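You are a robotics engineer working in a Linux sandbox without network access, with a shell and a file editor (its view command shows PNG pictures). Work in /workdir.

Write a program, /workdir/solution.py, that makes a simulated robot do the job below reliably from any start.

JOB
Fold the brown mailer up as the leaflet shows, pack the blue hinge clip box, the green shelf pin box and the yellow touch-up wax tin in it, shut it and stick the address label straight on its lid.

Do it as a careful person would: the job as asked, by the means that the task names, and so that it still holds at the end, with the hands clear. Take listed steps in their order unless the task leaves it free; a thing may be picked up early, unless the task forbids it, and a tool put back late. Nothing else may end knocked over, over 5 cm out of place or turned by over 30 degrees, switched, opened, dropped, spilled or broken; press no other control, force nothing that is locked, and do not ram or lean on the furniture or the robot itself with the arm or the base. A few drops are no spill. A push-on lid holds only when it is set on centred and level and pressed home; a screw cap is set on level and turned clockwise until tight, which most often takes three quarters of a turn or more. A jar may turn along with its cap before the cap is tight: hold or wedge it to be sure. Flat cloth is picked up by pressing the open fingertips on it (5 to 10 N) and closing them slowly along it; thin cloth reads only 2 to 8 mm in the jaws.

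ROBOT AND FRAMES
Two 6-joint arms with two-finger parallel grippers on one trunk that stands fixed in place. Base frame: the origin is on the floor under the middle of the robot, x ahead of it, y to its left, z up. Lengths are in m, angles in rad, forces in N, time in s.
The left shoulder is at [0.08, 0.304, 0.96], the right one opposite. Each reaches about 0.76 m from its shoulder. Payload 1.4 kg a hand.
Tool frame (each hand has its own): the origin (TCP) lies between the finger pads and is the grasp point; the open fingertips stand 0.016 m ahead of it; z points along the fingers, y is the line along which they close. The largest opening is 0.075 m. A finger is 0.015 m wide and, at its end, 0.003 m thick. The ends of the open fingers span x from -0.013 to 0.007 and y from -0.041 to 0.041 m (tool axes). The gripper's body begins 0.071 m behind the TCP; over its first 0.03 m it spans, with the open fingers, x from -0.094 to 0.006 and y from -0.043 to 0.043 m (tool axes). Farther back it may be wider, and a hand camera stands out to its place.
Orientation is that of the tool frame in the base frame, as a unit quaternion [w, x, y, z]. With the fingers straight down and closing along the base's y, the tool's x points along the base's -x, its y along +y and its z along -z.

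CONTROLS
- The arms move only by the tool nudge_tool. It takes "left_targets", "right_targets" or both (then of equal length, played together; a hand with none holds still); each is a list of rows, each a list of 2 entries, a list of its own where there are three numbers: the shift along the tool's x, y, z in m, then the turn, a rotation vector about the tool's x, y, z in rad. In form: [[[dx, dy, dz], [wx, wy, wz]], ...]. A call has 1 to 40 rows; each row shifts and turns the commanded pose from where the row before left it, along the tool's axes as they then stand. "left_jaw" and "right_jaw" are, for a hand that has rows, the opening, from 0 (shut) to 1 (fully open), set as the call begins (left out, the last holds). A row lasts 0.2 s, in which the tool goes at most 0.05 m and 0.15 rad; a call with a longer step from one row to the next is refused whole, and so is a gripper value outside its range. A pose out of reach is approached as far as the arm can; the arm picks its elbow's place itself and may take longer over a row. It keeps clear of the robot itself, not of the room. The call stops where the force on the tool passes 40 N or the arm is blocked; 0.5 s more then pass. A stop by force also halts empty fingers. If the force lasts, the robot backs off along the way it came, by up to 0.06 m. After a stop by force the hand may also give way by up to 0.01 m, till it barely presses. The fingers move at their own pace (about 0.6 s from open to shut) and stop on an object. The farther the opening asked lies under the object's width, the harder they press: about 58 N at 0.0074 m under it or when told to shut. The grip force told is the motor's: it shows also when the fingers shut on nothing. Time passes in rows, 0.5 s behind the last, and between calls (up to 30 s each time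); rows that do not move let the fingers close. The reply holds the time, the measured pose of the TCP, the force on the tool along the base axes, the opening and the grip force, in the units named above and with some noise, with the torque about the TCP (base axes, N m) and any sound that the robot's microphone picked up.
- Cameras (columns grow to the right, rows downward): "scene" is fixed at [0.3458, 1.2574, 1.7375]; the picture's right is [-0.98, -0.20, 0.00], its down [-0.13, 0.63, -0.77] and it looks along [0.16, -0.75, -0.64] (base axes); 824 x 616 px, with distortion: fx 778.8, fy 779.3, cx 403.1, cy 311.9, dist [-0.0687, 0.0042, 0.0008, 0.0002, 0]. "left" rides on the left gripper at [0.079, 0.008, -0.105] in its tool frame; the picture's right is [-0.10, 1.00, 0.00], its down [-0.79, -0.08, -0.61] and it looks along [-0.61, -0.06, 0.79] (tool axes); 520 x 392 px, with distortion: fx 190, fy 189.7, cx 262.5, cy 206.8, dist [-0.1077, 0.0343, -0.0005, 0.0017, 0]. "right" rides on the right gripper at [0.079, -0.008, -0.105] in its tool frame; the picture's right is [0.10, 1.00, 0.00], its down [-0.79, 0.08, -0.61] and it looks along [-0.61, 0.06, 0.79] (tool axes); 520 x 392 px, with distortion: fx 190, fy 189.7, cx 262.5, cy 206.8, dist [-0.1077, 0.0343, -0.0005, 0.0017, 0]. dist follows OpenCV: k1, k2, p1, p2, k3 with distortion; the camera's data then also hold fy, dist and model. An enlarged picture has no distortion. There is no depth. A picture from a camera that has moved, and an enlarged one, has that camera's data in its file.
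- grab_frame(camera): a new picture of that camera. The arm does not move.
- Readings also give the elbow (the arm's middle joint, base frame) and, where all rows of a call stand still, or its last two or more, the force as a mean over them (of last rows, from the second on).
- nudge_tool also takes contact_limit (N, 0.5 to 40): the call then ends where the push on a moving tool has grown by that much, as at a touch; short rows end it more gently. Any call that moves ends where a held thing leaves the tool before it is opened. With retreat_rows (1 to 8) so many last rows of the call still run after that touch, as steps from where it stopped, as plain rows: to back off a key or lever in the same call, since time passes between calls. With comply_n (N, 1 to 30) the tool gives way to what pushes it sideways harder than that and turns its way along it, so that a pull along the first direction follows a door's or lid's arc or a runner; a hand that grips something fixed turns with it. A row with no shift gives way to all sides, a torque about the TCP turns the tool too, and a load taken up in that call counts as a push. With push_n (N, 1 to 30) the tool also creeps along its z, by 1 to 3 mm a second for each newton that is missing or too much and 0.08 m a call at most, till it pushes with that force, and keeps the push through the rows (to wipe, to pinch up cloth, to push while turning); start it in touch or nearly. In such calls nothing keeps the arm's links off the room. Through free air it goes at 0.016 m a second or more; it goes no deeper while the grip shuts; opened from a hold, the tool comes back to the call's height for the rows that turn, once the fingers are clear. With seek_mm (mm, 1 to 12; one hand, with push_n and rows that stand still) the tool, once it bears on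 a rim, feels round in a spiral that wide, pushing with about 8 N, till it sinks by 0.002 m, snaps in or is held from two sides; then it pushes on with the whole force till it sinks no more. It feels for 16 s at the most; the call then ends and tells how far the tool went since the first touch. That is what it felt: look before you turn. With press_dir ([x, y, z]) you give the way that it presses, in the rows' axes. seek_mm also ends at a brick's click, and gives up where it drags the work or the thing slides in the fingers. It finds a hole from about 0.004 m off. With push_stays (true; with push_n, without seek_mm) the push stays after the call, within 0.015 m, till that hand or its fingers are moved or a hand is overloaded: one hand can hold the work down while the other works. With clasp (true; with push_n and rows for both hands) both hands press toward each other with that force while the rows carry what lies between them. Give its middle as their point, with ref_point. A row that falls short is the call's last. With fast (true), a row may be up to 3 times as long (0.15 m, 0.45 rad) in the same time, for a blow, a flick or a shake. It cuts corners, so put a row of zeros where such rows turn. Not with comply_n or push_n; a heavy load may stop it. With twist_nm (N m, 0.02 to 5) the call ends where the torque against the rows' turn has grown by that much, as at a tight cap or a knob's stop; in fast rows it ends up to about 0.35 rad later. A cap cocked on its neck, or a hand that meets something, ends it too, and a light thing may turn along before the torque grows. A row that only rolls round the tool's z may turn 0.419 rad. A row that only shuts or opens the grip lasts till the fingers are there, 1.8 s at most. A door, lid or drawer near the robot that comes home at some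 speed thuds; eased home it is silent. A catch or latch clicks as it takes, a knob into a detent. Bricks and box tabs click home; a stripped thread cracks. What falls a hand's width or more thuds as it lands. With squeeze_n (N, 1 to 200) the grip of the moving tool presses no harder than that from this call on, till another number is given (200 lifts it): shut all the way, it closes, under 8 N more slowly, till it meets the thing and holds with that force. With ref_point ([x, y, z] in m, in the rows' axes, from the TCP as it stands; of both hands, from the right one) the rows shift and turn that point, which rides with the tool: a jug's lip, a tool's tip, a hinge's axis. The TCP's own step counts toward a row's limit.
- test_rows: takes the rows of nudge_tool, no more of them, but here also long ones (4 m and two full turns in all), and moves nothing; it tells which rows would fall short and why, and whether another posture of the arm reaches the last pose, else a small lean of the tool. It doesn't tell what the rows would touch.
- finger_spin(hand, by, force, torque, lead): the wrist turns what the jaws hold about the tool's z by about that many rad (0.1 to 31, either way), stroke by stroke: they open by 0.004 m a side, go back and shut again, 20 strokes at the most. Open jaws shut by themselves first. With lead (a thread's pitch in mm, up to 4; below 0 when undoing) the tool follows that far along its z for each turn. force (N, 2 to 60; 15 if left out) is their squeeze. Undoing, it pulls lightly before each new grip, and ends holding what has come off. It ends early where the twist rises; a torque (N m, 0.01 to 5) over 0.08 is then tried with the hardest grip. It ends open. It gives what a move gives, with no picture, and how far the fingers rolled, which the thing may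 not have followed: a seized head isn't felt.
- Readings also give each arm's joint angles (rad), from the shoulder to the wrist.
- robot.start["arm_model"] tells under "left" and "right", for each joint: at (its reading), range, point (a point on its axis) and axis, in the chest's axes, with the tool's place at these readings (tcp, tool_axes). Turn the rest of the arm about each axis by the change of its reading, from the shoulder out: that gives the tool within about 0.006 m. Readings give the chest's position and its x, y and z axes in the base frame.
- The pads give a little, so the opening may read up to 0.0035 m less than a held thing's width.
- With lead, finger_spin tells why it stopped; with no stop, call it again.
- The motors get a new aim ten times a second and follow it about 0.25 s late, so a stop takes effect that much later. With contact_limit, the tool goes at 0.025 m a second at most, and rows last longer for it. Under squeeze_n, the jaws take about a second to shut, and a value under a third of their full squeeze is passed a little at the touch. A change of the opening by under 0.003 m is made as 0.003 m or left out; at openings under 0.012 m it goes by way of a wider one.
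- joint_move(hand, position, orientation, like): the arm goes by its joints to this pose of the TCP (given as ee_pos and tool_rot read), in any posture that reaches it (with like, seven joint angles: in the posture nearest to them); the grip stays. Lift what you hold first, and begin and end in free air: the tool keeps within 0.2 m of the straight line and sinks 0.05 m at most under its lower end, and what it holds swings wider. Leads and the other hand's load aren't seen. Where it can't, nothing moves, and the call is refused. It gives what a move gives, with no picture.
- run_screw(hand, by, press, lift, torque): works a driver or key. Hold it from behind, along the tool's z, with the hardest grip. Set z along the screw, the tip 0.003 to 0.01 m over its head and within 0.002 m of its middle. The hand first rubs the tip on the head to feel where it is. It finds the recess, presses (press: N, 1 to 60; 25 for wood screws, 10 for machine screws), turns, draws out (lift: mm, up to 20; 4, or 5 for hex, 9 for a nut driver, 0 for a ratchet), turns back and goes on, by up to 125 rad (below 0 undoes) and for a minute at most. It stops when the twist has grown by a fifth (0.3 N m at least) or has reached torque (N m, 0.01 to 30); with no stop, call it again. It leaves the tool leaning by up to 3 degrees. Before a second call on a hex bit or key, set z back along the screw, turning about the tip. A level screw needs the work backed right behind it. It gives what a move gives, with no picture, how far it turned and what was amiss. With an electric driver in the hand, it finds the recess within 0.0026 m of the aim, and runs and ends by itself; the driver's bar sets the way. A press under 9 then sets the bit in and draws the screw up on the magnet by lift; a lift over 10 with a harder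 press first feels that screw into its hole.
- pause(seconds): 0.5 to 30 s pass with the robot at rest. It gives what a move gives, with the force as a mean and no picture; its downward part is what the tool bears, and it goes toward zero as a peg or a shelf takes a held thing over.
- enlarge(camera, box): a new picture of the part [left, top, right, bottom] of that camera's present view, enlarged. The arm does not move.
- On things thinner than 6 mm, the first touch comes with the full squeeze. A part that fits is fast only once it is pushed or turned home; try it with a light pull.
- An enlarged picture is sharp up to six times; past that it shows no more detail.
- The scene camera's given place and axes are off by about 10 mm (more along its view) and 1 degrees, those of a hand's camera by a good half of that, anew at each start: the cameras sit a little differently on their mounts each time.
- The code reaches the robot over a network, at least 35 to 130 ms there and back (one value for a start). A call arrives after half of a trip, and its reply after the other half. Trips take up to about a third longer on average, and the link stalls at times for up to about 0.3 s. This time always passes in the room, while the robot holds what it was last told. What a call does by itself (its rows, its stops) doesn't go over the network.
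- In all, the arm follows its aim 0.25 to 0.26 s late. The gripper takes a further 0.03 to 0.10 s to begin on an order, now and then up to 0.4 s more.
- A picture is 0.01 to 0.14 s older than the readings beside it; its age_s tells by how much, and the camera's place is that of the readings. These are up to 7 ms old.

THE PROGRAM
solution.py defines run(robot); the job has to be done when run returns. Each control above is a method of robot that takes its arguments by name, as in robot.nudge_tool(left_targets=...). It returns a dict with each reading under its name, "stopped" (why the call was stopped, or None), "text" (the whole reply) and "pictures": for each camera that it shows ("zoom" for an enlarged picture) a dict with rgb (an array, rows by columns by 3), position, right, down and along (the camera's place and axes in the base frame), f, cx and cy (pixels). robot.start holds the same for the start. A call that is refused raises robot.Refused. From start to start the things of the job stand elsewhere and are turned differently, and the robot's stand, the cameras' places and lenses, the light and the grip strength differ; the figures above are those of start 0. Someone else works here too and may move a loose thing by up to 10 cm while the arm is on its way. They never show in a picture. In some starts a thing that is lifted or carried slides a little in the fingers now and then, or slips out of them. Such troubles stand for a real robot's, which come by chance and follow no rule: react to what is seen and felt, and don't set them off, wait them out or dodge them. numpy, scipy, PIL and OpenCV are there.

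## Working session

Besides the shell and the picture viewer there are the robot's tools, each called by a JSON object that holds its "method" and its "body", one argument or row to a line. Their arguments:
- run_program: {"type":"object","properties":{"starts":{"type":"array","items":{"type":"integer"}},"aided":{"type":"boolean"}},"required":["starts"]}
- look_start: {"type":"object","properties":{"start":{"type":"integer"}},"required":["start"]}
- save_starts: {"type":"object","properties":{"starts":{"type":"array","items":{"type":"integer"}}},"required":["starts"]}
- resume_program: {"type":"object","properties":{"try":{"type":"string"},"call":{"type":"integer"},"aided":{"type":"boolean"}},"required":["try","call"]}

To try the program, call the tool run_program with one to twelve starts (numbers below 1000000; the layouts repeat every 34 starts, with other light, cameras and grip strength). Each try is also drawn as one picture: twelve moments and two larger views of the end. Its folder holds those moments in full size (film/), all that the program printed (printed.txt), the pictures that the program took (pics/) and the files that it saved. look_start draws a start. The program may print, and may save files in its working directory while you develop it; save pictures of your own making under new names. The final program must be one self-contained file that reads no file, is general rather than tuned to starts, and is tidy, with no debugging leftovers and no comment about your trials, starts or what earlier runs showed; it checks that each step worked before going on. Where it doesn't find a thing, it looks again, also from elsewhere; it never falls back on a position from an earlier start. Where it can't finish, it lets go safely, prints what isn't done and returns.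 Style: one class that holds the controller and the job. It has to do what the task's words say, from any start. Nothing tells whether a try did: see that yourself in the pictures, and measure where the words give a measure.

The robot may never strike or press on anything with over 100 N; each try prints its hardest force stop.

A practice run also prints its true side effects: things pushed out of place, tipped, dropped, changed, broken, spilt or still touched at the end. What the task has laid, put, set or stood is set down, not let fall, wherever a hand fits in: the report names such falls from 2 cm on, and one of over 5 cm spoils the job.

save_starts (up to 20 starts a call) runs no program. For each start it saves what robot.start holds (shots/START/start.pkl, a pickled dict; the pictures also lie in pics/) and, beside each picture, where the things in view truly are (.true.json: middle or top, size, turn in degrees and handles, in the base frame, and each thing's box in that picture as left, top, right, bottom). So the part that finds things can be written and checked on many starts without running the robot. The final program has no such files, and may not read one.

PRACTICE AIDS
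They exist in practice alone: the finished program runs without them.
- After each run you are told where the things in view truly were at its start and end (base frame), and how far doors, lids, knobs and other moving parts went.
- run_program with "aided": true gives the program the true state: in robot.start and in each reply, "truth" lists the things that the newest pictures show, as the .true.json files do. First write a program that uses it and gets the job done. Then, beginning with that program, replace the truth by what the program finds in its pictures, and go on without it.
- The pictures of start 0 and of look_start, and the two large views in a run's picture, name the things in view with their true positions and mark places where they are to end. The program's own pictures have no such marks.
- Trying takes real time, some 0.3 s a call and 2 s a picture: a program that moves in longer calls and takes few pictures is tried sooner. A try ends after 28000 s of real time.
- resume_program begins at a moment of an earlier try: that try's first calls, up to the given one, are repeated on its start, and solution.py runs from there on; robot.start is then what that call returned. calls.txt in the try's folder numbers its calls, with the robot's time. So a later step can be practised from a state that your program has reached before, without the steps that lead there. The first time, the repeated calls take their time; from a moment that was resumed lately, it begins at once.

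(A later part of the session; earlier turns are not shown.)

```bash
cd /workdir; cat src/e_fold.py
```

```text
    # ------------------------------------------------------------ sliding the mailer

    def upright(self, hand, p, force=(0, 0, 0)):
        return self.within_reach(hand, tip_at(p, axes(-UP, [-1, 0, 0]))), np.array(force, float)

    def drag(self, points, goal, press=9):
        """Presses a fingertip of each hand on the given point of the card and moves both till the box is at the goal."""
        def at(hand, box, z, force=(0, 0, 0)):
            return self.upright(hand, apply(box, [*points[hand], z]), force)
        self.go({h: [at(h, self.box, 0.1), at(h, self.box, 0.015)] for h in HANDS}, jaws={h: 0 for h in HANDS})
        turn, shift = wrap(heading_of(goal) - heading_of(self.box)), goal[:3, 3] - self.box[:3, 3]
        stages = [pose(turn_z(turn * u) @ self.box[:3, :3], self.box[:3, 3] + shift * u) for u in np.linspace(0, 1, 6)]
        paths = {}
        for h in HANDS:
            pulls = [0.52 * press * unit(apply(b, [*points[h], 0]) - apply(a, [*points[h], 0]) + 1e-9)
                     for a, b in zip(stages, stages[1:])]
            paths[h] = [at(h, self.box, CARD, -UP * press), at(h, self.box, CARD, pulls[0] - UP * press)]
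            paths[h] += [at(h, box, CARD, pull - UP * press) for box, pull in zip(stages[1:], pulls)]
        self.go(paths, speed=0.07, still=1)
        self.settle(HANDS, 7, 2, 0.006, (1, 1, 0))
        self.box = goal
        for h in HANDS: self.log('dragged', h)
        self.go({h: [at(h, goal, CARD), at(h, goal, 0.02), at(h, goal, 0.13)] for h in HANDS}, still=1)

    # ------------------------------------------------------------ folding

    def spot(self, hand, out, y, z, toward=0, tilt=0, roll=0, force=(0, 0, 0)):
        """A fingertip's pose and force in the box frame, X counted toward the hand's own side.

        The fingers lean by tilt, inward at toward 0 and to the back at 90. Roll swings the camera outward.
        """
        flip = np.array([SIDE[hand], 1, 1])
        camera = turn_z(roll) @ [0, -1, 0] if np.isscalar(roll) else np.array(roll)
        R = axes(lean(180 - toward, tilt) * flip, camera * flip)
        return self.within_reach(hand, self.box @ tip_at(flip * [out, y, z], R)), self.box[:3, :3] @ (flip * force)

    def tip(self, hand):
        return apply(inverse(self.box) @ self.true_pose(hand), TIP) * [SIDE[hand], 1, 1]

    def lookout(self, hand):
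        return self.spot(hand, 0.13, -0.03, 0.16, 20, 22, 30)

    def shifted(self, hand, place, out=0.0, y=0.0, z=0.0):
        M = place[0] if isinstance(place, tuple) else place
        return self.within_reach(hand, pose(p=self.box[:3, :3] @ [SIDE[hand] * out, y, z]) @ M)

    def backed(self, hand, by):
        return self.arms[hand].aim @ pose(p=[0, 0, -by])

    def pressing(self, hand, out, y, toward, tilt, roll, force=(0, 0, -16)):
        """The way down to the card and the press that holds it on the bench."""
        z = CARD + 0.004 * cos_sin(tilt)[1]
        return [self.spot(hand, out, y, z + 0.012, toward, tilt, roll), self.spot(hand, out, y, z, toward, tilt, roll),
                self.spot(hand, out, y, z, toward, tilt, roll, force)]

    def unpress(self, hand):
        """Takes a pressing hand off the card; the jaws part a little, since the card may cling to their tips."""
        self.go({hand: [self.arms[hand].aim, self.backed(hand, 0.008)]}, speed=0.05)
        self.go({hand: [self.backed(hand, 0.003)]}, jaws={hand: 0.15}, still=1)

    def lift_rim(self, hand, crease, outward, width, angle, push, attitude, dwell=0, fade=0.6):
        """Presses the outer finger's pad against the rim of a flap that lies flat, and carries it up by friction."""
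        crease, outward, half = np.array(crease), np.array(outward), self.arms[hand].jaw * OPENING / 2

        def at(r, z, inward=0.0, up=0.0):
            M, force = self.spot(hand, *(crease + r * outward), z, *attitude, force=(*(-inward * outward), up))
            return M @ pose(p=[0, half * np.sign(M[2, 1]), 0]), force

        def pad():
            M = inverse(self.box) @ self.true_pose(hand)
            p = apply(M, TIP - [0, half * np.sign(M[2, 1]), 0])
            return (p[:2] * [SIDE[hand], 1] - crease) @ outward, p[2]
        self.go({hand: [at(width + 0.009, 0.012)]}, speed=0.1)
        self.go({hand: [at(width + 0.007, 0, 0, -2.5)]}, speed=0.05)
        z = np.clip(pad()[1], -0.003, 0.001)
        self.go({hand: [at(width, z, 3, -2.5), at(width, z, push + 1, -2)]}, speed=0.03)
        self.log(f'rim {np.multiply(pad(), 1e3).round(1)}', hand)
        radius = np.clip(pad()[0], width - 0.006, width + 0.006)
        self.go({hand: [at(radius * c, z + radius * s, push * (1 - fade * s), c - (1 - fade / 1.2) * push * s)
                        for c, s in map(cos_sin, np.linspace(0, angle, 7)[1:])]}, speed=0.05, still=dwell)
        self.log(f'lifted {np.multiply(pad(), 1e3).round(1)}', hand)
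        c, s = cos_sin(angle)
        self.go({hand: [at(radius * c + 0.002, z + radius * s), at(width + 0.006, z + radius * s + 0.005)]}, speed=0.1)
        self.log('left', hand)

    def hold_down(self, hand, out, y, attitude):
        path = self.pressing(hand, out, y, *attitude)
        if self.arms[hand].force.any():
            if gap(self.arms[hand].aim, path[-1][0])[0] < 0.012 and gap(self.arms[hand].aim, path[-1][0])[1] < 0.15:
                return
            self.leave(hand)
        self.go({hand: [self.shifted(hand, path[0], z=0.06)]}, jaws={hand: 0})
        self.go({hand: path}, speed=0.1)

    def fold_wall(self, wall):
        """Stands the front or the back wall up: by its left ear at first, then by pushing it far over."""
        ear = f'left {wall.split()[0]} ear'
        for _ in range(9):
            angle = self.angles[wall]
            if angle > 73:
                return
            if angle < 25 and self.angles[ear] < 11:
                self.lift_ear(wall)
            else:
                self.hold_down('right', *WALL_HOLDS[wall])
                if angle < 40 or self.angles[ear] > 6:
                    self.raise_wall(wall, ear)
                else:
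                    (self.push_back_wall if wall == 'back wall' else self.push_front_wall)()
            self.go({'left': [self.lookout('left')]}, still=1)
            self.anchor('left')
            self.track({wall: (0, 110), ear: (-10, 50)}, cameras=['left'])
        raise Unfinished(f'the {wall} does not stand')

    def lift_ear(self, wall):
        """Gives the wall's left ear a first bend, so that a finger can get under it."""
        hand, way = 'left', 1 if wall == 'back wall' else -1
        self.hold_down('right', -0.005, 0.02 * way, (-15, 25, 50) if way > 0 else (20, 25, 70))
        self.go({hand: [self.spot(hand, 0.16, 0.08 * way, 0.05, 0, 13, 0)]}, jaws={hand: 0.5})
        self.lift_rim(hand, (EAR_X, 0.08 * way), (1, 0), 0.0523, 48, 5, (0, 13, 0), 3)
        self.go({hand: [self.spot(hand, 0.17, 0.08 * way, 0.07, 0, 13, 0)]})

    def ear_grip(self, hand, wall, angle, ear, slant):
        """The pose in which the jaws pinch the wall's ear at these fold angles, slanting toward the wall's crease."""
        flip, way = np.array([SIDE[hand], 1, 1]), -1 if wall == 'front wall' else 1
        (c, s), (ce, se), (cs, ss) = cos_sin(angle), cos_sin(ear), cos_sin(slant)
        radial = np.array([0, way * c, s])
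        outward = np.array([ce, -way * s * se, c * se])
        R = axes(-(cs * outward + ss * radial) * flip, way * (ss * outward - cs * radial) * flip)
        p = np.array([EAR_X, way * WALL_Y, CARD / 2]) + 0.031 * radial + 0.035 * outward
        return self.box @ tip_at(p * flip, R, np.array([-0.002, 0, 0.006]))

    def follow(self, hand, poses, **options):
        """Goes through the poses, taking the path up again where loose card has slipped in the jaws."""
        if not self.go({hand: poses}, **options):
            self.go({hand: poses[-1:]}, **options)

    def raise_wall(self, wall, ear):
        """Takes the ear between the jaws, turns the wall up by it and bends the ear back into the wall's plane."""
        hand, angle, (*stages, rest) = 'left', self.angles[wall], WALL_STAGES[wall]
        if angle > 25:
            stages = [(angle, self.angles[ear] + 5, rest[2])] + [s for s in stages if s[0] > 80]
        grip = self.ear_grip(hand, wall, *stages[0])
        before = grip @ pose(p=[0, 0, -0.04]) if angle > 25 else self.shifted(hand, grip, 0.048)
        self.go({hand: [self.shifted(hand, before, 0.012, 0, 0.04)]}, jaws={hand: 0.3})
        self.go({hand: [before]}, speed=0.1)
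        self.go({hand: [grip]}, speed=0.06)
        self.go({}, jaws={hand: 0}, still=6, squeeze_n=20)
        for a, b in zip(stages, stages[1:]):
            self.follow(hand, [self.ear_grip(hand, wall, *u) for u in np.linspace(a, b, 5)[1:]])
        self.wait(9)
        self.log('dwelt', hand)
        self.follow(hand, [self.ear_grip(hand, wall, *u) for u in np.linspace(stages[-1], rest, 4)[1:]])
        self.go({}, jaws={hand: 0.35}, still=2, squeeze_n=200)
        self.go({hand: [self.backed(hand, 0.04), self.shifted(hand, self.backed(hand, 0.04), z=0.04),
                        self.spot(hand, 0.18, -0.03, 0.14, 10, 25, 10)]})
        self.angles.update({wall: 52, ear: 0})

    def overbend(self, hand, at, start, angle, stiffness, dwell=8):
        """Pushes a flap from its start far beyond where it is to rest, and keeps it there till the crease has set."""
        for a0, a1 in zip(*(lambda a: (a, a[1:]))(np.linspace(start, angle, 4))):
            self.go({hand: [at(a, push=stiffness * min(a - start, 70)) for a in np.linspace(a0, a1, 5)[1:]]}, speed=0.06)
            self.log(f'push {a1:.0f}', hand)
        self.settle([hand], 110 * stiffness)
        self.log('settled', hand)
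        self.wait(dwell)
        self.log('dwelt', hand)
        self.go({hand: [at(a, push=stiffness * p) for a, p in ((angle - 20, 35), (angle - 45, 7))]}, speed=0.08)

    def push_back_wall(self, angle=148):
        hand, start = 'left', self.angles['back wall']

        def at(a, off=0.0, out=None, push=0.0):
            (c, s), u = cos_sin(a), np.clip((a - 70) / 70, 0, 1)
            y, z = WALL_Y + 0.046 * c + (off + 0.007) * s, CARD / 2 + 0.046 * s - (off + 0.007) * c
            return self.spot(hand, out or 0.082 - 0.012 * u, y, z, -8, 63 - 23 * u, 0, (0, -push * s, push * c))
        first = at(start, 0.012, 0.17)
        self.go({hand: [self.shifted(hand, first, z=z) for z in (0.06, 0)]}, jaws={hand: 0})
        self.go({hand: [at(start, 0.012)]}, speed=0.07)
        self.overbend(hand, at, start, angle, 0.075)
        last = at(88, 0.015, 0.17)
        self.go({hand: [at(88, 0.015), last, self.shifted(hand, last, z=0.07)]})
        self.angles['back wall'] = 85

    def push_front_wall(self, angle=148):
        hand, start = 'left', self.angles['front wall']

        def at(a, off=0.0, push=0.0):
            c, s = cos_sin(a)
            y = WALL_Y + max(0.046 * c + 0.007 * s, 0.0585 * c + 0.003) if a < 90 else WALL_Y + 0.046 * c + 0.007 * s
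            return self.spot(hand, 0.05, -y - off, max(CARD / 2 + 0.046 * s - 0.007 * c, 0.004),
                             *scheduled(FRONT_PUSH, a), (0, push * max(s, c), push * c))
        first = at(start, 0.012)
        self.go({hand: [self.shifted(hand, first, z=0.05)]}, jaws={hand: 0})
        self.go({hand: [first]}, speed=0.1)
        self.log('behind', hand)
        self.overbend(hand, at, start, angle, 0.07)
        last = at(88, 0.015)
        self.go({hand: [last, self.shifted(hand, last, 0.03, 0, 0.06)]})
        self.angles['front wall'] = 85

    def squeeze_flap(self, hand, place, rows, sweep=True):
        """Slides the parted jaws in astride a panel, sweeping its flap along, and squeezes the flap flat to the panel.

        place(past, across, push) is the fingertips' pose so far past the crease and so far to the side it folds to.
        """
        opening = 0.038
        inside = opening / 2 - 0.004
        first = -0.02 - opening / 2 if sweep else inside
        self.go({hand: [self.shifted(hand, place(-0.06, first, 0), z=z) for z in (0.06, 0.009)]}, jaws={hand: opening / OPENING})
        self.go({hand: [place(*u) for u in ((-0.042, first, 0), (-0.038, 0, 0), (-0.025, inside, 1), (-0.005, inside, 2),
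                                            (0.015, inside, 2.5))]}, speed=0.06, still=1)
        self.settle([hand], 6, close=0.003)
        self.log('deep', hand)
        self.go({hand: [place(0.015, 0.004, 1.5)]}, speed=0.02, jaws={hand: 0}, still=rows, squeeze_n=15)
        self.log(f'shut {self.reading[hand + "_gripper_width"]}', hand)
        out = [place(past, inside, 0) for past in (0.005, -0.035, -0.055)]
        self.go({hand: out[:2] + [self.shifted(hand, out[2], z=z) for z in (0.034, 0.07)]}, speed=0.1,
                jaws={hand: opening / OPENING}, squeeze_n=200)

    def squeeze_ear(self, hand, end, rows):
        name, way = f'{hand} {end} ear', 1 if end == 'back' else -1

        def place(past, across, push):
            return self.spot(hand, EAR_X - past, way * (WALL_Y - across), 0.026, 0, *((44, -87) if way > 0 else (38, -82)),
                             (-push, 0, 0))
        self.squeeze_flap(hand, place, rows, self.angles[name] < 40)
        self.angles[name] = 86

    def fold_ears(self, hand):
        for end in ('back', 'front'):
            name, rows = f'{hand} {end} ear', 6
            for _ in range(4):
                if self.angles[name] > 77:
                    break
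                self.hold_down(OTHER[hand], 0.045, 0, (10, 23, 88))
                self.squeeze_ear(hand, end, rows)
                self.go({hand: [self.lookout(hand)]}, still=1)
                self.track({name: (-10, 120), f'{end} wall': (50, 100)}, cameras=[hand])
                rows += 10
            else:
                raise Unfinished(f'the {name} does not stay in')
        self.leave(OTHER[hand])

    def astride(self, hand, out, z, tilt, slant, force=(0, 0, 0), y=-0.008, half=0.0):
        """A pose whose jaws close across the side wall. The point given lies half outside of their middle."""
        (c, s), (cs, ss) = cos_sin(tilt), cos_sin(slant)
        toward, total = np.degrees(np.arctan2(ss, s * cs)), np.degrees(np.arccos(c * cs))
        return self.spot(hand, out - half * c, y, z + half * s, toward, total, 0, force)

    def lift_side(self, hand):
        self.go({hand: [self.spot(hand, 0.215, 0, 0.1, 0, 13, 0)]}, jaws={hand: 0.5})
        self.lift_rim(hand, ((TOP_X + INNER_X) / 2, 0), (1, 0), 0.06, 62, 7.5, (0, 13, 0), 6, 0.2)
        self.go({hand: [self.spot(hand, 0.225, 0, 0.1, 0, 13, 0)]})

    def raise_side(self, hand):
        """Takes the inner wall between the jaws and draws the side up by it, so that the outer wall's crease sets."""
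        def at(outer, inner, off=0.0, up=0.0, push=0.0):
            (c, s), (ci, si) = cos_sin(outer), cos_sin(inner)
            return self.astride(hand, OUTER_X + 0.0626 * c + 0.035 * ci + off, CARD / 2 + 0.0626 * s + 0.035 * si + up,
                                90 - inner, 15, (-push * s, 0, 0), -0.02)
        self.go({hand: [at(0, 42, 0.055, 0.07)]}, jaws={hand: 0.4})
        self.go({hand: [at(0, 42, 0.052, -0.008), at(0, 42, 0.02, -0.008), at(4, 42, -0.005, -0.003)]}, speed=0.07)
        self.log('around', hand)
        self.go({hand: [at(6, 44)]}, jaws={hand: 0}, still=6, squeeze_n=20)
        self.log(f'shut {self.reading[hand + "_gripper_width"]}', hand)
        self.follow(hand, [at(*u, push=2.2) for u in np.linspace((6, 44), (88, 92), 7)[1:]], speed=0.1)
        self.wait(8)
        self.log('dwelt', hand)
        self.follow(hand, [at(*u) for u in np.linspace((88, 92), (56, 66), 4)[1:]], speed=0.1)
        self.go({}, jaws={hand: 0.35}, still=2, squeeze_n=200)
        self.go({hand: [self.backed(hand, 0.05), self.shifted(hand, self.backed(hand, 0.05), z=0.03)]})

    def roll_side(self, hand):
        """One finger backs the outer wall while the other rolls the inner wall over; then the palm presses its tabs home."""
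        opening, face, foot, clicks = 0.048, OUTER_X + CARD / 2, 0.09, self.clicks

        def at(out, z, tilt, slant, force=(0, 0, 0), half=opening / 2):
            return self.astride(hand, out, z, tilt, slant, force, np.interp(slant, (25, 50), (-0.008, 0.026)), half)

        def palm(z, rub, push):
            M, force = at(foot, z, 0, 50, (7, 0, -rub), -0.009)
            return M, np.r_[force - UP * push, np.cross(M[:3, :3] @ (PALM_EDGE - TIP), -UP * push)]
        self.go({hand: [at(0.235, 0.15, 45, 10), at(0.235, 0.03, 45, 10)]}, jaws={hand: opening / OPENING})
        self.go({hand: [at(0.19, 0.03, 45, 20, (-1, 0, 0)), at(0.135, 0.042, 45, 36, (-2, 0, 0))]}, speed=0.07)
        self.log('over', hand)
        self.follow(hand, [at(face, 0.04, 45, 42, (-3, 0, -1))], speed=0.05, still=1)
        self.follow(hand, [at(face, *u, (-2.5, 0, -1.5)) for u in ((0.038, 30, 46), (0.036, 15, 49), (0.036, 0, 50))],
                    speed=0.04, still=1)
        self.log('rolled', hand)
        self.follow(hand, [at(face, 0.03, 0, 50, (0, 0, -1), 0.005)], speed=0.02, jaws={hand: 0}, still=7, squeeze_n=35)
        self.log(f'shut {self.reading[hand + "_gripper_width"]} {self.reading[hand + "_grasp_force"]}', hand)
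        self.go({hand: [at(face, 0.03, 0, 50, (6, 0, -1), 0.005)]})
        self.follow(hand, [palm(0.03, 1, 0)], speed=0.02, jaws={hand: 0.24}, still=1, squeeze_n=200)
        self.follow(hand, [palm(0.015, 4, 2)], speed=0.02, still=1)
        self.log('rubbed', hand)
        for push in (8, 14, 19):
            if self.clicks - clicks >= 2 or not self.go({hand: [palm(0.013, 3, push)]}, speed=0.02, still=2):
                break
            self.log(f'palm {push}', hand)
        self.shot()
        self.follow(hand, [at(face, 0.014, 0, 50, half=0.005)], jaws={hand: 0.4}, still=2)
        self.go({hand: [at(face, 0.08, 0, 45, half=0.005)]}, speed=0.12)
        return self.clicks - clicks >= 2

    def seat_tabs(self, hand):
        """Presses on the rolled wall's top, harder and harder, till both of its tabs have clicked home."""
        def at(z, push=0):
            return self.spot(hand, 0.094, 0, z, 0, 5, 85, (0, 0, -push))
        self.go({hand: [at(0.12), at(0.08)]}, jaws={hand: 0.5}, still=1)
        self.settle([hand], 3, 1)
        clicks = self.clicks
        for push in (3, 12, 19, 25, 31):
            self.go({hand: [at(0.063, push)]}, speed=0.03, still=2)
            self.log(f'seat {push}', hand)
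            if self.clicks - clicks >= 2 and push > 15:
                break
        self.go({hand: [at(0.063), at(0.09)]})
        return self.clicks - clicks >= 2

    def fold_side(self, hand):
        outer, top, inner = (f'{hand} {part}' for part in ('outer wall', 'wall top', 'inner wall'))
        for _ in range(9):
            if self.angles[outer] > 78:
                self.leave(OTHER[hand])
                if self.seat_tabs(hand):
                    self.angles.update({outer: 90, top: 85, inner: 95, 'front wall': 88, 'back wall': 88,
                                        f'{hand} front ear': 90, f'{hand} back ear': 90})
                    return self.go({hand: [self.lookout(hand)]})
                guesses = [(90, 72, 108), (50, 42, 63)]
            else:
                self.hold_down(OTHER[hand], 0.015, -0.01, (60, 29, 0))
                if self.angles[outer] > 30:
                    self.roll_side(hand)
                    guesses = [(90, 72, 108), (50, 42, 63), (45, 3, 9)]
                elif self.angles[outer] + self.angles[top] + self.angles[inner] > 7:
                    self.raise_side(hand)
                    guesses = [(47, 3, 9), (20, 3, 9), (0, 3, 7)]
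                else:
                    self.lift_side(hand)
                    guesses = [(0, 3, 7)]
            self.go({hand: [self.lookout(hand)]}, still=1)
            self.anchor(hand)
            self.recognise([dict(zip((outer, top, inner), guess)) for guess in guesses], {outer: 10, top: 3, inner: 10}, [hand])
        raise Unfinished(f'the {hand} side wall is not locked')

    def slide(self, goal):
        """Takes the front wall between the jaws and slides the box to the goal."""
        hand = 'left' if goal[1, 3] + self.box[1, 3] > 0 else 'right'

        def at(z):
            return self.spot(hand, 0.045, -WALL_Y - 0.003, z, 0, 12, 90)
        self.go({hand: [at(0.12), at(0.08)]}, jaws={hand: 0.45})
        self.go({hand: [at(0.036)]}, speed=0.1)
        self.go({}, jaws={hand: 0}, still=6, squeeze_n=20)
        start, path = self.box, []
        for u in np.linspace(0, 1, 5)[1:]:
            self.box = between(start, goal, u)
            path.append(at(0.036))
        self.follow(hand, path, speed=0.1, still=1)
        self.log('slid', hand)
        self.go({}, jaws={hand: 0.45}, still=2, squeeze_n=200)
        self.go({hand: [at(0.1), self.lookout(hand)], OTHER[hand]: [self.lookout(OTHER[hand])] * 2}, still=1)
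        self.track()

    def leave(self, hand):
        self.unpress(hand)
        self.go({hand: [self.backed(hand, 0.07), self.lookout(hand)]}, still=1)
```

```bash
cd /workdir; cat src/f_shut.py src/g_pack.py src/h_label.py src/z_dev.py src/c_zplan.py
```

```text
    # ------------------------------------------------------------ shutting

    def pinch(self, hand, above, grip, jaw=0.45, squeeze=20):
        self.go({hand: above}, jaws={hand: jaw})
        self.go({hand: [grip]}, speed=0.08)
        self.go({}, jaws={hand: 0}, still=6, squeeze_n=squeeze)

    def let_go(self, hand, away, jaw=0.45):
        self.go({hand: [self.arms[hand].aim]})
        self.go({}, jaws={hand: jaw}, still=2, squeeze_n=200)
        self.go({hand: away}, still=1)

    def hold_side(self, hand):
        """Takes the locked side wall between the jaws and presses the box down by it."""
        def at(z, y=-0.02, force=(0, 0, 0)):
            return self.astride(hand, 0.095, z, 0, 38, force, y)
        self.pinch(hand, [at(0.13, -0.05), at(0.08)], at(0.036), squeeze=40)
        self.go({hand: [at(0.036, force=(0, 0, -13))]})

    def on_lid(self, along, ahead, lid=None):
        """The Y and Z of the point so far along the lid from its crease and so far ahead of it."""
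        (cw, sw), lid = cos_sin(self.angles['back wall']), self.angles['lid'] if lid is None else lid
        c, s = cos_sin(self.angles['back wall'] + lid)
        return WALL_Y + WALL_SPAN * cw + along * c - ahead * s, CARD / 2 + WALL_SPAN * sw + along * s + ahead * c

    def fold_wing(self, hand, dwell):
        """Turns the lid's wing forward between the jaws, then pushes it on with the outer finger till it is nearly flat."""
        name, half = f'{hand} wing', 0.014

        def held(angle, r=0.024):
            c, s = cos_sin(angle)
            return self.spot(hand, WING_X + r * c, *self.on_lid(0.06, r * s), angle, 52, 90 - angle)

        def pushed(angle, push=0.0, off=0.0):
            c, s = cos_sin(angle)
            return self.spot(hand, WING_X + 0.034 * c + (0.002 + off) * s - half,
                             *self.on_lid(0.06, 0.034 * s - (0.002 + off) * c, np.interp(angle, (100, 150), (0, -6))),
                             90, 52, 0, (-push * s, -push * c, 0))
        start = self.angles[name]
        if start < 60:
            self.pinch(hand, [self.shifted(hand, held(start, 0.075), z=z) for z in (0.06, 0.015)], held(start), 0.5)
            self.log('pinched', hand)
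            self.follow(hand, [held(angle) for angle in np.linspace(start, 92, 7)[1:]])
            self.log('turned', hand)
        else:
            self.go({hand: [self.shifted(hand, pushed(start, 0, 0.008), 0, y, z) for y, z in ((-0.06, 0.04), (-0.04, 0), (0, 0))]},
                    jaws={hand: 2 * half / OPENING})
        self.follow(hand, [pushed(92, 1)], speed=0.03, jaws={hand: 2 * half / OPENING}, still=2, squeeze_n=200)
        self.overbend(hand, pushed, 92, 157, 0.05, dwell)
        self.go({hand: [pushed(85), self.shifted(hand, pushed(85), 0, -0.05, 0.01)]}, speed=0.1)
        self.angles[name] = 88

    def across_lid(self, hand, y, z, pitch, force=(0, 0, 0), back=0.0):
        """A pose whose jaws close across the lid's far edge. The point given lies so far back of their middle."""
        s, (c, sn) = SIDE[hand], cos_sin(pitch)
        R = rexp([np.radians(pitch), 0, 0]) @ axes(lean(180, 30) * [s, 1, 1], [s, 0, 0])
        M = self.box @ tip_at([s * 0.025, y - back * c, z - back * sn], R)
        return self.within_reach(hand, M), self.box[:3, :3] @ force

    def fold_tuck(self, hand):
        """Turns the tuck flap forward between the jaws, then pushes it on with the upper finger."""
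        half, lean = 0.012, 14

        def held(angle, lid, r=0.034, push=0.0):
            c, s = cos_sin(angle)
            return self.across_lid(hand, *self.on_lid(LID_SPAN + r * c, r * s, lid), max(angle + lid, 8), (0, push, 0))

        def pushed(angle, push=0.0):
            c, s = cos_sin(angle)
            return self.across_lid(hand, *self.on_lid(LID_SPAN + 0.038 * c + 0.002 * s, 0.038 * s - 0.002 * c, lean),
                                   np.interp(angle, (60, 90), (72, 55)), (0, np.interp(angle, (60, 120), (0.1, 0.55)) * push, -push), half)
        start, lid = self.angles['tuck flap'], self.angles['lid']
        self.pinch(hand, [held(start, lid, 0.075)], held(start, lid), 0.5, 30)
        self.log('pinched', hand)
        self.follow(hand, [held(angle, 0, push=angle / 70) for angle in np.linspace(start, 75, 6)[1:]])
        self.log('turned', hand)
        self.wait(7)
        self.follow(hand, [held(60, lean, 0.038)], speed=0.04, still=1)
        self.log('leant', hand)
        self.follow(hand, [pushed(61, 1.5)], speed=0.02, jaws={hand: 2 * half / OPENING}, still=1, squeeze_n=200)
        self.log('opened', hand)
        for angles in ((70, 80, 90), (100, 110, 115)):
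            self.go({hand: [pushed(angle, np.interp(angle, (60, 80, 115), (2, 5, 7.5))) for angle in angles]}, speed=0.04, still=1)
            self.log(f'push {angles[-1]}', hand)
        self.wait(4)
        self.go({hand: [pushed(100, 2), pushed(65), self.shifted(hand, pushed(60), 0.02, -0.04, 0.02)]}, speed=0.1)
        self.angles.update({'tuck flap': 68, 'lid': 4})

    def close_lid(self, hand, depth=0.014):
        """Carries the lid down with the tuck flap bent far in between the parted jaws, till the flap is in the box."""
        def wedged(lid, depth, push=0.0, turn=0.0, ahead=0.034):
            c, s = cos_sin(lid)
            return self.across_lid(hand, *self.on_lid(LID_SPAN - depth, ahead, lid), np.interp(lid, (16, 68), (12, 42)),
                                   (0, push * s - turn * c, -push * c - turn * s), -self.arms[hand].jaw * OPENING / 2)

        def pressed(lid, pitch, push, half):
            c, s = cos_sin(lid)
            return self.across_lid(hand, *self.on_lid(0.068, -0.002, lid), pitch, (0, -push * c, -push * s), half)
        lid = self.angles['lid']
        self.arms[hand].jaw = 0.038 / OPENING
        self.go({hand: [wedged(lid, -0.06, ahead=0.031)]}, jaws={hand: 0.038 / OPENING})
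        self.go({hand: [wedged(lid, -0.03, ahead=0.031), wedged(lid + 5, 0, 3, ahead=0.033), wedged(lid + 12, depth, 5.5)]}, speed=0.05, still=1)
        self.log('wedged', hand)
        self.go({hand: [wedged(lid, depth, 5, 1.8) for lid in (22, 30, 38)]}, speed=0.07)
        self.log('moved', hand)
        self.arms[hand].jaw = 0.042 / OPENING
        self.go({hand: [wedged(lid, depth, 5, 1.8) for lid in (46, 54)]}, speed=0.07, jaws={hand: 0.042 / OPENING})
        self.log('moved', hand)
        self.go({hand: [wedged(lid, depth, 5, 1.8) for lid in (61, 68)]}, speed=0.07)
        self.log('moved', hand)
        if self.now('lid') < 55: return
        self.go({hand: [pressed(69, 24, 2, 0.022)]}, speed=0.04)
        self.log('over', hand)
        self.go({hand: [pressed(71, 12, 2.5, 0.032)]}, speed=0.02, jaws={hand: 0.064 / OPENING}, still=1)
        self.log('in', hand)
        self.go({hand: [pressed(80, 10, 5, 0.032), pressed(90, 8, 8, 0.032), pressed(90, 8, 14, 0.032)]}, speed=0.04, still=2)
        self.log('down', hand)
        self.wait(10)
        self.go({hand: [pressed(90, 8, 0, 0.032), self.shifted(hand, pressed(90, 8, 0, 0.032), z=0.09)]}, speed=0.1)

    # ------------------------------------------------------------ handling the items

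    def reachable(self, hand, M):
        """Whether the arm gets to the pose with its wrist, camera and palm clear of the robot's body."""
        model = self.arms[hand].model
        q, error = solve_joints(model, M, model.at, 0.08)
        places = forward(model, q)[2]
        balls = ((places[3], 0.098), (places[4], 0.104), (apply(M, [0.087, 0, -0.118]), 0.06), (apply(M, [-0.09, 0, -0.08]), 0.1))
        return error < 0.001 and q[2] > STRAIGHTEST and all(
            np.linalg.norm(np.maximum(p[::2] - BODY_CORNER, 0)) > radius + 0.01 for p, radius in balls)

    def bearing(self, hand, M):
        x, y, _ = M[:3, 3] - self.arms[hand].model.points[0]
        return np.degrees(np.arctan2(y, x))

    def overlook(self, hand, x, y, height=0.24):
        """Takes a picture of the bench round this place from well above it."""
        heading = self.bearing(hand, pose(p=[x, y, 0]))
        self.go({hand: [self.within_reach(hand, tip_at([x, y, BENCH + height], axes(-UP, turn_z(heading) @ [-1, 0, 0])))]},
                jaws={hand: 1}, still=2)
        return self.look(hand)

    def sight_item(self, item, views, near=None):
        """Takes up the item's place from the view that shows it best. Tells whether one does."""
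        best = max((locate_item(view, item, near) for view in views), key=lambda f: (f.score - 0.4) * min(f.pixels, 50))
        if best.score > 0.42:
            self.places[item.name] = best.pose
        return best.score > 0.42

    def search_item(self, item):
        for x, y in ITEM_LOOKOUTS:
            if self.sight_item(item, [self.overlook('left', x, y)]):
                return
        raise Unfinished(f'the {item.name} is not to be seen')

    def item_grip(self, place, tilt, up=0.0):
        """The hand's pose to hold an item that lies at this place, with the fingers leant along its length."""
        return place @ tip_at([0.007 * cos_sin(tilt)[1], 0, 0.0065 + up], axes(lean(0, tilt), [-1, 0, 0]))

    def grip_choices(self, item, tilts):
        """The item's place, turned the way that the fingers are to lean, and their tilt, for each grip in reach."""
        place = self.places[item.name]
        bearing = self.bearing('left', place)
        turn = wrap(heading_of(place) - bearing, 180)
        turns = (0, 30, -30, 70, -70) if item.round else (turn, wrap(turn + 180))
        choices = [(on_bench(*place[:2, 3], bearing + turn), tilt) for tilt in tilts for turn in turns]
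        return [c for c in choices if all(self.reachable('left', self.item_grip(*c, up)) for up in (0, 0.05))]

    def pick_up(self, item, tilts):
        """Comes down on the item, looking again on the way, and lifts it. Tells the tilt, or None if it is not held."""
        hand, heights = 'left', [0.09, 0.035]
        for _ in range(6):
            choices = self.grip_choices(item, tilts)
            if not choices:
                return None
            place, tilt = choices[0]
            if not heights:
                break
            if gap(self.arms[hand].aim, self.item_grip(place, tilt, 0.09))[0] > 0.07:
                self.rise(hand, 0.11)
            self.go({hand: [self.within_reach(hand, self.item_grip(place, tilt, heights.pop(0)))]}, jaws={hand: 1}, still=2)
            if not self.sight_item(item, [self.look(hand)], place[:3, 3]):
                self.search_item(item)
            self.ilog(item)
            if np.linalg.norm(self.places[item.name][:3, 3] - place[:3, 3]) > 0.025:
                heights = [0.09, 0.035]
        self.descend(hand, [self.item_grip(place, tilt, up) for up in (0.022, 0.001)])
        self.log('around', hand)
        self.go({}, jaws={hand: 0}, still=7, squeeze_n=12)
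        self.carrying = self.holds(item)
        self.log(f'width {self.reading["left_gripper_width"]}', hand)
        if not self.carrying:
            self.go({}, jaws={hand: 1}, still=3, squeeze_n=200)
        self.go({hand: [self.item_grip(place, tilt, 0.03)]}, speed=0.08)
        return tilt if self.holds(item) else None

    def holds(self, item):
        return -0.006 < self.reading['left_gripper_width'] - item.size[1] < 0.003

    def rise(self, hand, height):
        """Takes the fingertips straight up to this height, if they are lower."""
        lack = BENCH + height - apply(self.arms[hand].aim, TIP)[2]
        if lack > 0.005:
            self.go({hand: [self.shifted(hand, self.arms[hand].aim, z=lack)]})

    def release(self, item, room):
        self.carrying = False
        self.go({}, jaws={'left': (item.size[1] + room) / OPENING}, still=3, squeeze_n=200)

    def free_place(self, item, tilt):
        """The nearest place where the item is in nobody's way and can be gripped for packing."""
        spots = PLAN[cv2.erode(np.uint8(self.wood), cv2.getStructuringElement(cv2.MORPH_ELLIPSE, (13, 13))) > 0]
        spots = spots[(spots[:, 0] > self.plan.route[0][0, 3] - 0.06) & (spots[:, 1] > 0.15)]
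        room = room_left(spots, self.plan) - item.radius
        for other in ITEMS:
            if other is not item and other.name in self.places:
                room = np.minimum(room, np.linalg.norm(spots - self.places[other.name][:3, 3], axis=1) - item.radius - other.radius - 0.01)
        way = np.linalg.norm(spots - self.places[item.name][:3, 3], axis=1)
        for spot in spots[np.argsort(way + 10 * np.maximum(0.02 - room, 0))][:400]:
            place = on_bench(*spot[:2], self.bearing('left', pose(p=spot)))
            if all(self.reachable('left', self.item_grip(place, t, up)) for t in (tilt, 15, 35) for up in (0, 0.06)):
                return place
        raise Unfinished(f'there is no room for the {item.name}')

    def set_aside(self, item):
        """One try to move the item to a free place."""
        hand, tilt = 'left', self.pick_up(item, (25, 35, 12, 45, 0))
        if tilt is not None:
            place = self.free_place(item, tilt)
            if (self.go({hand: [self.item_grip(place, tilt, 0.03)]}, speed=0.15)
                    and self.go({hand: [(self.item_grip(place, tilt), -2 * UP)]}, speed=0.06, still=1)):
                self.places[item.name] = place
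        self.release(item, OPENING)
        self.rise(hand, 0.09)
        if not self.sight_item(item, [self.look(hand)], self.places[item.name][:3, 3]):
            self.search_item(item)
        self.ilog(item)

    def look_in(self):
        hand = 'left'
        self.go({hand: [self.spot(hand, -0.015, -0.018, 0.15, 0, 0, 88)]}, jaws={hand: 0}, still=2)
        return self.look(hand)

    def descend(self, hand, aims, trim=(0, 0, 0)):
        """Goes from aim to aim, making up at each for what the soft joints leave. None if something is in the way."""
        for aim in aims:
            for _ in range(3):
                moved = self.go({hand: [pose(p=trim) @ aim]}, speed=0.06, still=1)
                off = apply(aim, TIP) - apply(self.true_pose(hand), TIP)
                print('     off', fm(self.box[:3,:3].T@off*1e3), 'trim', fm(self.box[:3,:3].T@trim*1e3))
                if not moved or off[2] < -0.007:
                    return None
                if np.linalg.norm(off) < 0.002:
                    break
                trim = np.clip(trim + 0.7 * off, -0.012, 0.012)
        return trim

    def put_in(self, item, tilt):
        """Lowers the item that is held into its place in the box and lets go."""
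        def at(x, y, z):
            return self.item_grip(self.box @ pose(turn_z(90), [x, y, CARD]), tilt, z)
        hand, (x, y) = 'left', item.lowered
        if not self.go({hand: [at(-0.23, -0.025, 0.035), at(-0.19, -0.025, 0.085)]}, speed=0.15, still=1):
            return
        self.track()
        self.go({hand: [at(x, y - 0.02, 0.085), at(x, y - 0.004, 0.074)]}, speed=0.12, still=1)
        self.track(cameras=[hand])
        self.hlog(item, tilt)
        trim = self.descend(hand, [at(x, y, z) for z in (0.068, 0.048, 0.027, 0.005)] + [at(*item.set_down, 0.004)])
        self.log('down', hand)
        if trim is None:
            return self.rise(hand, 0.1)
        path = [at(*item.set_down, 0)]
        self.go({hand: [pose(p=trim) @ path[0]]}, speed=0.04, still=1)
        self.release(item, 0.005)
        if item.shove:
            finger = TIP + [0, item.size[1] / 2 + 0.0025, 0]
            rolled = tip_at(apply(path[0], finger), rexp(self.box[:3, 1] * -0.3) @ path[0][:3, :3], finger)
            path += [self.shifted(hand, rolled, 0, 0, 0.002), self.shifted(hand, rolled, -item.shove - 0.0025, 0, 0.002),
                     self.shifted(hand, rolled, 0.005 - item.shove, 0, 0.004)]
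        path += [self.shifted(hand, path[-1], z=0.03), self.shifted(hand, path[-1], 0, -0.005, 0.085)]
        self.go({hand: [pose(p=trim) @ M for M in path[1:]]}, speed=0.05)

    # ------------------------------------------------------------ labelling

    def lay_label(self, tilt, camera):
        """Sets the label's far end on the lid, lowers the rest, and lets go while the left hand holds it down."""
        def at(slope, reach=0.066, up=0.0):
            c, s = cos_sin(slope)
            return self.box @ tip_at([LABEL_X, 0.04 - reach * c, LID_Z + reach * s + up], axes(lean(90, tilt), [camera, 0, 0]))

        def finger(z, push=0):
            return self.spot('left', -LABEL_X, 0.022, LID_Z + z, 0, 25, 90, (0, 0, -push))
        droop = 96 - tilt
        self.go({'right': [at(droop, 0.068, 0.015)]}, speed=0.12, still=1)
        self.settle(['right'], 2, 2, 0.0015)
        self.lab('above')
        self.go({'right': [at(droop, 0.068, -0.002)]}, speed=0.03, still=1)
        self.lab('touch')
        self.follow('right', [at(slope) for slope in np.linspace(droop, 8, 5)[1:]], speed=0.03, still=1)
        self.lab('laid')
        self.go({'left': [finger(0.06), finger(0.015)]}, jaws={'left': 0})
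        self.go({'left': [finger(0.002), finger(0.002, 8)]}, speed=0.04, still=2)
        self.lab('held')
        self.go({}, jaws={'right': 0.16}, still=2, squeeze_n=200)
        self.lab('open')
        self.follow('right', [self.shifted('right', at(8), 0, -0.02, 0.002), self.shifted('right', at(8), 0, -0.04, 0.03)], speed=0.03, still=1)
        self.lab('off')
        self.go({'right': [self.shifted('right', at(8), 0.05, -0.03, 0.1), self.lookout('right')]})
        self.go({'left': [finger(0.002), finger(0.03)]}, speed=0.06)

    def rub_label(self):
        """Presses the label on with the left hand's fingertips, row by row."""
        for opening, rows in ((0.014, (0.03, 0.01, -0.01, -0.03)), (0.044, (-0.031, -0.01, 0.01, 0.031))):
            path = [self.spot('left', -LABEL_X, y, LID_Z + z, 90, 0, 0, (0, 0, -push))
                    for y in rows for z, push in ((0.014, 0), (0, 0), (0, 9), (0, 9), (0, 0), (0.014, 0))]
            self.go({'left': path[:1]}, jaws={'left': opening / OPENING})
            self.go({'left': path}, speed=0.07)
            self.lab('dabbed')
        self.go({'left': [self.shifted('left', path[-1], z=0.05), self.lookout('left')]}, still=1)

import pickle,base64,zlib,time
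np.set_printoptions(precision=4,suppress=True,linewidth=200)
def fm(v,n=0): return '['+' '.join(f'{x:.{n}f}' for x in v)+']'
SHORT=lambda k:''.join(w[0] for w in k.split()) if ' ' in k else k
REC=[]
class Dev(MailerJob):
    def __init__(s,robot,ck=None):
        s.n=0; s.truth={}; s.warned=None; s.clicks=0; s.carrying=False; s.trouble=None; s.places={}
        if ck is None: super().__init__(robot)
        else:
            s.__dict__.update(pickle.loads(zlib.decompress(base64.b64decode(ck)))); s.robot=robot; s.angles={**dict.fromkeys(NAMES[1:],0.0),**s.angles}
            for a in s.arms.values(): a.force=np.pad(a.force,(0,6-len(a.force)))
        s.take(robot.start)
    def take(s,r):
        for t in r.get('truth',[]): s.truth[t['name'].replace('brown mailer ','').replace('lid wing','wing')]=dict(t,n=s.n)
    def call(s,control,**a):
        try: r=super().call(control,**a)
        except s.robot.Refused as e:
            print('   REFUSED',s.n,control,str(e)[:200]); raise
        s.n+=1; s.take(r)
        REC.append(dict(n=s.n,control=control,**{h:dict(q=s.read_joints(h),qd=s.arms[h].q-s.arms[h].offset,lag=s.arms[h].lag.copy(),sent=s.arms[h].sent,F=s.arms[h].force,read=s.read_pose(h),f=s.reading[h+'_force']) for h in HANDS}))
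        if control in('nudge_tool','joint_move','pause'):
            ex=[l for l in r['text'].split('\n') if l and not l.startswith(('t:','left_','right_','stops so far','chest','left joints','right joints'))]
            if ex: print('   !!',s.n,' | '.join(ex)[:260])
        for c,p in (r.get('pictures') or {}).items():
            cam=a.get('camera',c); cv2.imwrite(f'p{s.n:03d}_{cam}.png',p['rgb'][:,:,::-1])
            v=s.view_of(cam,p)
            pickle.dump(dict({k:x for k,x in p.items() if k!='rgb'},cam=cam,prior=v.prior,q=getattr(v,'q',None),truth=s.truth,n=s.n,box=s.box,angles=s.angles),open(f'p{s.n:03d}_{cam}.pkl','wb'))
        return r
    def command_for(s,hand,aim,force):
        M=super().command_for(hand,aim,force); arm=s.arms[hand]; e=gap(forward(arm.model,arm.q)[0],aim)
        if (e[0]>0.002 or e[1]>0.02) and s.warned!=(s.n,hand): s.warned=(s.n,hand); print('   IK',s.n+1,hand,fm(e,3),fm(arm.q,2))
        return M
    def track(s,*a,**k):
        f=super().track(*a,**k); free=(a[0] if a else k.get('free')) or {}
        print(f"{s.n:3d} track {f.score:.2f} n{f.count:.0f}",' '.join(f'{SHORT(n)}:{f.angles.get(n,0):.0f}' for n in free),'|',s.state()); return f
    def recognise(s,g,free,*a,**k):
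        f=super().recognise(g,free,*a,**k); print(f"{s.n:3d} recog {f.score:.2f} n{f.count:.0f}",' '.join(f'{SHORT(n)}:{f.angles.get(n,0):.0f}' for n in free),'|',s.state()); return f
    def peek(s,h='left'): s.look(h); s.log('peek')
    def checkpoint(s,name):
        d={k:v for k,v in s.__dict__.items() if k not in('robot','survey','sightings','views')}; d['survey']=[]; d['sightings']=[]
        d['reading']={k:v for k,v in s.reading.items() if k not in('pictures','truth')}
        pickle.dump(d,open(f'ck_{name}.pkl','wb')); print(f'== {name} call {s.n} t={s.reading["t"]:.0f}')
    def tbox(s):
        m=s.truth['brown mailer']; return on_bench(*m['centre'][:2],m['yaw'])
    def now(s,n): return s.truth[n]['now']
    def changed(s,k,v):
        if abs(v-s.__dict__.setdefault('shown',{}).get(k,0))<1.5: return False
        s.shown[k]=v; return True
    def state(s):
        if 'brown mailer' not in s.truth: return ''
        m=s.truth['brown mailer']; D=inverse(s.box)@s.tbox()
        return ' '.join(f"{SHORT(k)}={t['now']:.0f}" for k,t in sorted(s.truth.items()) if 'now' in t and s.changed(k,t['now']))+f" dbox{fm([*D[:2,3]*1e3,heading_of(D)])}"+(f" tilt{m['tilt']}" if m['tilt'] else '')
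    def log(s,tag,h=None):
        o=''
        if h:
            arm=s.arms[h]; M=s.true_pose(h); tip=apply(inverse(s.box)@M,TIP); c=apply(inverse(s.box)@arm.aim,TIP)
            F=s.felt(h)
            o=f"{h[0]} tip{fm(tip*1e3)} err{fm((tip-c)*1e3)} F{fm(s.box[:3,:3].T@F)}"
        print(f"{s.n:3d} {tag} {o}",s.state())
    def shot(s,p=(0,0,0.04),half=0.16):
        c=s.scene_pic; d=apply(s.box,p)-c['position']; z=d@c['along']; u=c['cx']+c['f']*(d@c['right'])/z; v=c['cy']+c['f']*(d@c['down'])/z; k=half*c['f']/z
        u=np.clip(u,k*1.33,823-k*1.33); v=np.clip(v,k,615-k)
        return s.call('enlarge',camera='scene',box=[int(b) for b in (u-k*1.33,v-k,u+k*1.33,v+k)])
def make(robot):
    d=Dev(robot,CK)
    if CK is None: d.scene_pic={k:v for k,v in robot.start['pictures']['scene'].items() if k!='rgb'}
    return d
def lab(d,tag):
    t=d.truth['address label']; B=inverse(d.tbox()); print(d.n,tag,'label',fm(apply(B,t['centre'])*1e3),f"yaw{wrap(t['yaw']-d.truth['brown mailer']['yaw']):.0f} tilt{t['tilt']}",fm((np.array(t['foot_top_z'])-BENCH)*1e3),*[h[0]+fm(apply(B@d.true_pose(h),TIP)*1e3) for h in HANDS],d.state())
Dev.lab=lab

def ilog(d,item):
    t=d.truth.get(item.name); P=d.places.get(item.name)
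    if t is None or P is None: return
    print(d.n,item.colour,'true',fm(np.array(t['centre'])*1e3),f"{t['yaw']:.0f} tilt{t.get('tilt',0)} err",fm((P[:2,3]-t['centre'][:2])*1e3),f"{wrap(heading_of(P)-t['yaw'],180):.0f}",'inbox',fm(apply(inverse(d.tbox()),t['centre'])*1e3),f"{wrap(t['yaw']-heading_of(d.tbox()),180):.0f}",'' if t['n']==d.n else 'OLD')
Dev.ilog=ilog

def hlog(self,item,tilt):
    e=self.true_pose('left') @ inverse(self.item_grip(np.eye(4), tilt)); f=locate_held(self.look('left'), item, e); D=inverse(e)@f.pose
    if item.name in self.truth: print('held', round(f.score,2), fm(D[:3,3]*1e3), fm(np.degrees(rlog(D[:3,:3]))), 'true', fm(apply(inverse(e), self.truth[item.name]['centre'])*1e3-[0,0,item.size[2]*500]), self.truth[item.name]['tilt'])
Dev.hlog=hlog


# ---------------------------------------------------------------- room on the bench

# Patches of the box frame (X from, X to, Y from, Y to) that the card or a low hand takes up.
BLANK = ((-RIM_X, RIM_X, -0.057, 0.057), (-0.147, 0.147, -0.114, 0.2), (-WING_X, WING_X, 0.2, 0.276))
OPEN_SIDES = ((-RIM_X, RIM_X, -0.065, 0.065),)
ONE_SIDE_OPEN = ((-RIM_X, 0.1, -0.065, 0.065),)
WALL_WORK = ((-0.3, 0, -0.16, 0.2), (0, 0.19, -0.12, 0.04))
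RIGHT_WORK = ((0, 0.31, -0.16, 0.16), (0, 0.365, -0.18, 0.08))
LEFT_WORK = ((-0.31, 0, -0.09, 0.05), (0, 0.16, -0.2, 0.1))


def outline_of(M, size):
    corners = [(sx * size[0] / 2, sy * size[1] / 2) for sx in (-1, 1) for sy in (-1, 1)]
    return apply(M, np.pad(along_outline(corners, 48)[0], ((0, 0), (0, 1))))


def stages_of(route, count=12):
    return [between(a, b, u) for a, b in zip(route, route[1:]) for u in np.linspace(0, 1, count)] or route


def distances(points, boxes, patches):
    """How far each point lies from the nearest of the patches, with the box at any of these poses."""
    local, patches = np.array([apply(inverse(box), points)[:, :2] for box in boxes]), np.array(patches)[:, None, None]
    return np.linalg.norm(np.maximum(0, np.maximum(patches[..., ::2] - local, local - patches[..., 1::2])), axis=3).min((0, 1))


def plan_places(start, label, label_turn):
    """Where the mailer is to lie for its walls, its right side and the rest, and its way to the first of these."""
    feeder = np.r_[outline_of(label @ pose(p=[0, FEEDER_BEHIND, 0]), FEEDER), outline_of(label, LABEL)]
    nearest = start[0, 3] - 0.04

    def first_clear(routes, patches, room=0.015):
        return max(routes, key=lambda route: min(room, distances(feeder, stages_of(route), patches).min()))

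    def place(x, heading, rate, least, most, patches):
        return first_clear([[on_bench(max(x, nearest), y, heading + rate * y)] for y in np.arange(least, most, 0.01)], patches)[0]
    walls = place(0.415, -84, 55, -0.02, 0.21, BLANK + WALL_WORK)
    right = place(0.42, -90, 25, walls[1, 3], 0.28, RIGHT_WORK)
    rest = place(0.44, label_turn, 0, -0.02, 0.15, LEFT_WORK)
    detours = [pose(p=[0, y, 0]) @ walls for y in np.arange(0, 0.1, 0.01)]
    routes = [[start, walls]] + [[start, pose(start[:3, :3], via[:3, 3]), via, walls] for via in detours]
    route = first_clear(routes, BLANK, min(0.012, distances(feeder, [start], BLANK).min() - 0.002))
    return SimpleNamespace(route=route, walls=walls, right=right, rest=rest)


def room_left(points, plan):
    """How far each point lies from all that the plan takes up."""
    return np.min([distances(points, stages_of(route), patches) for route, patches in (
        (plan.route, BLANK), ([plan.walls], WALL_WORK), ([plan.walls, plan.right], OPEN_SIDES),
        ([plan.right, plan.rest], ONE_SIDE_OPEN), ([plan.rest], LEFT_WORK))], 0)
```

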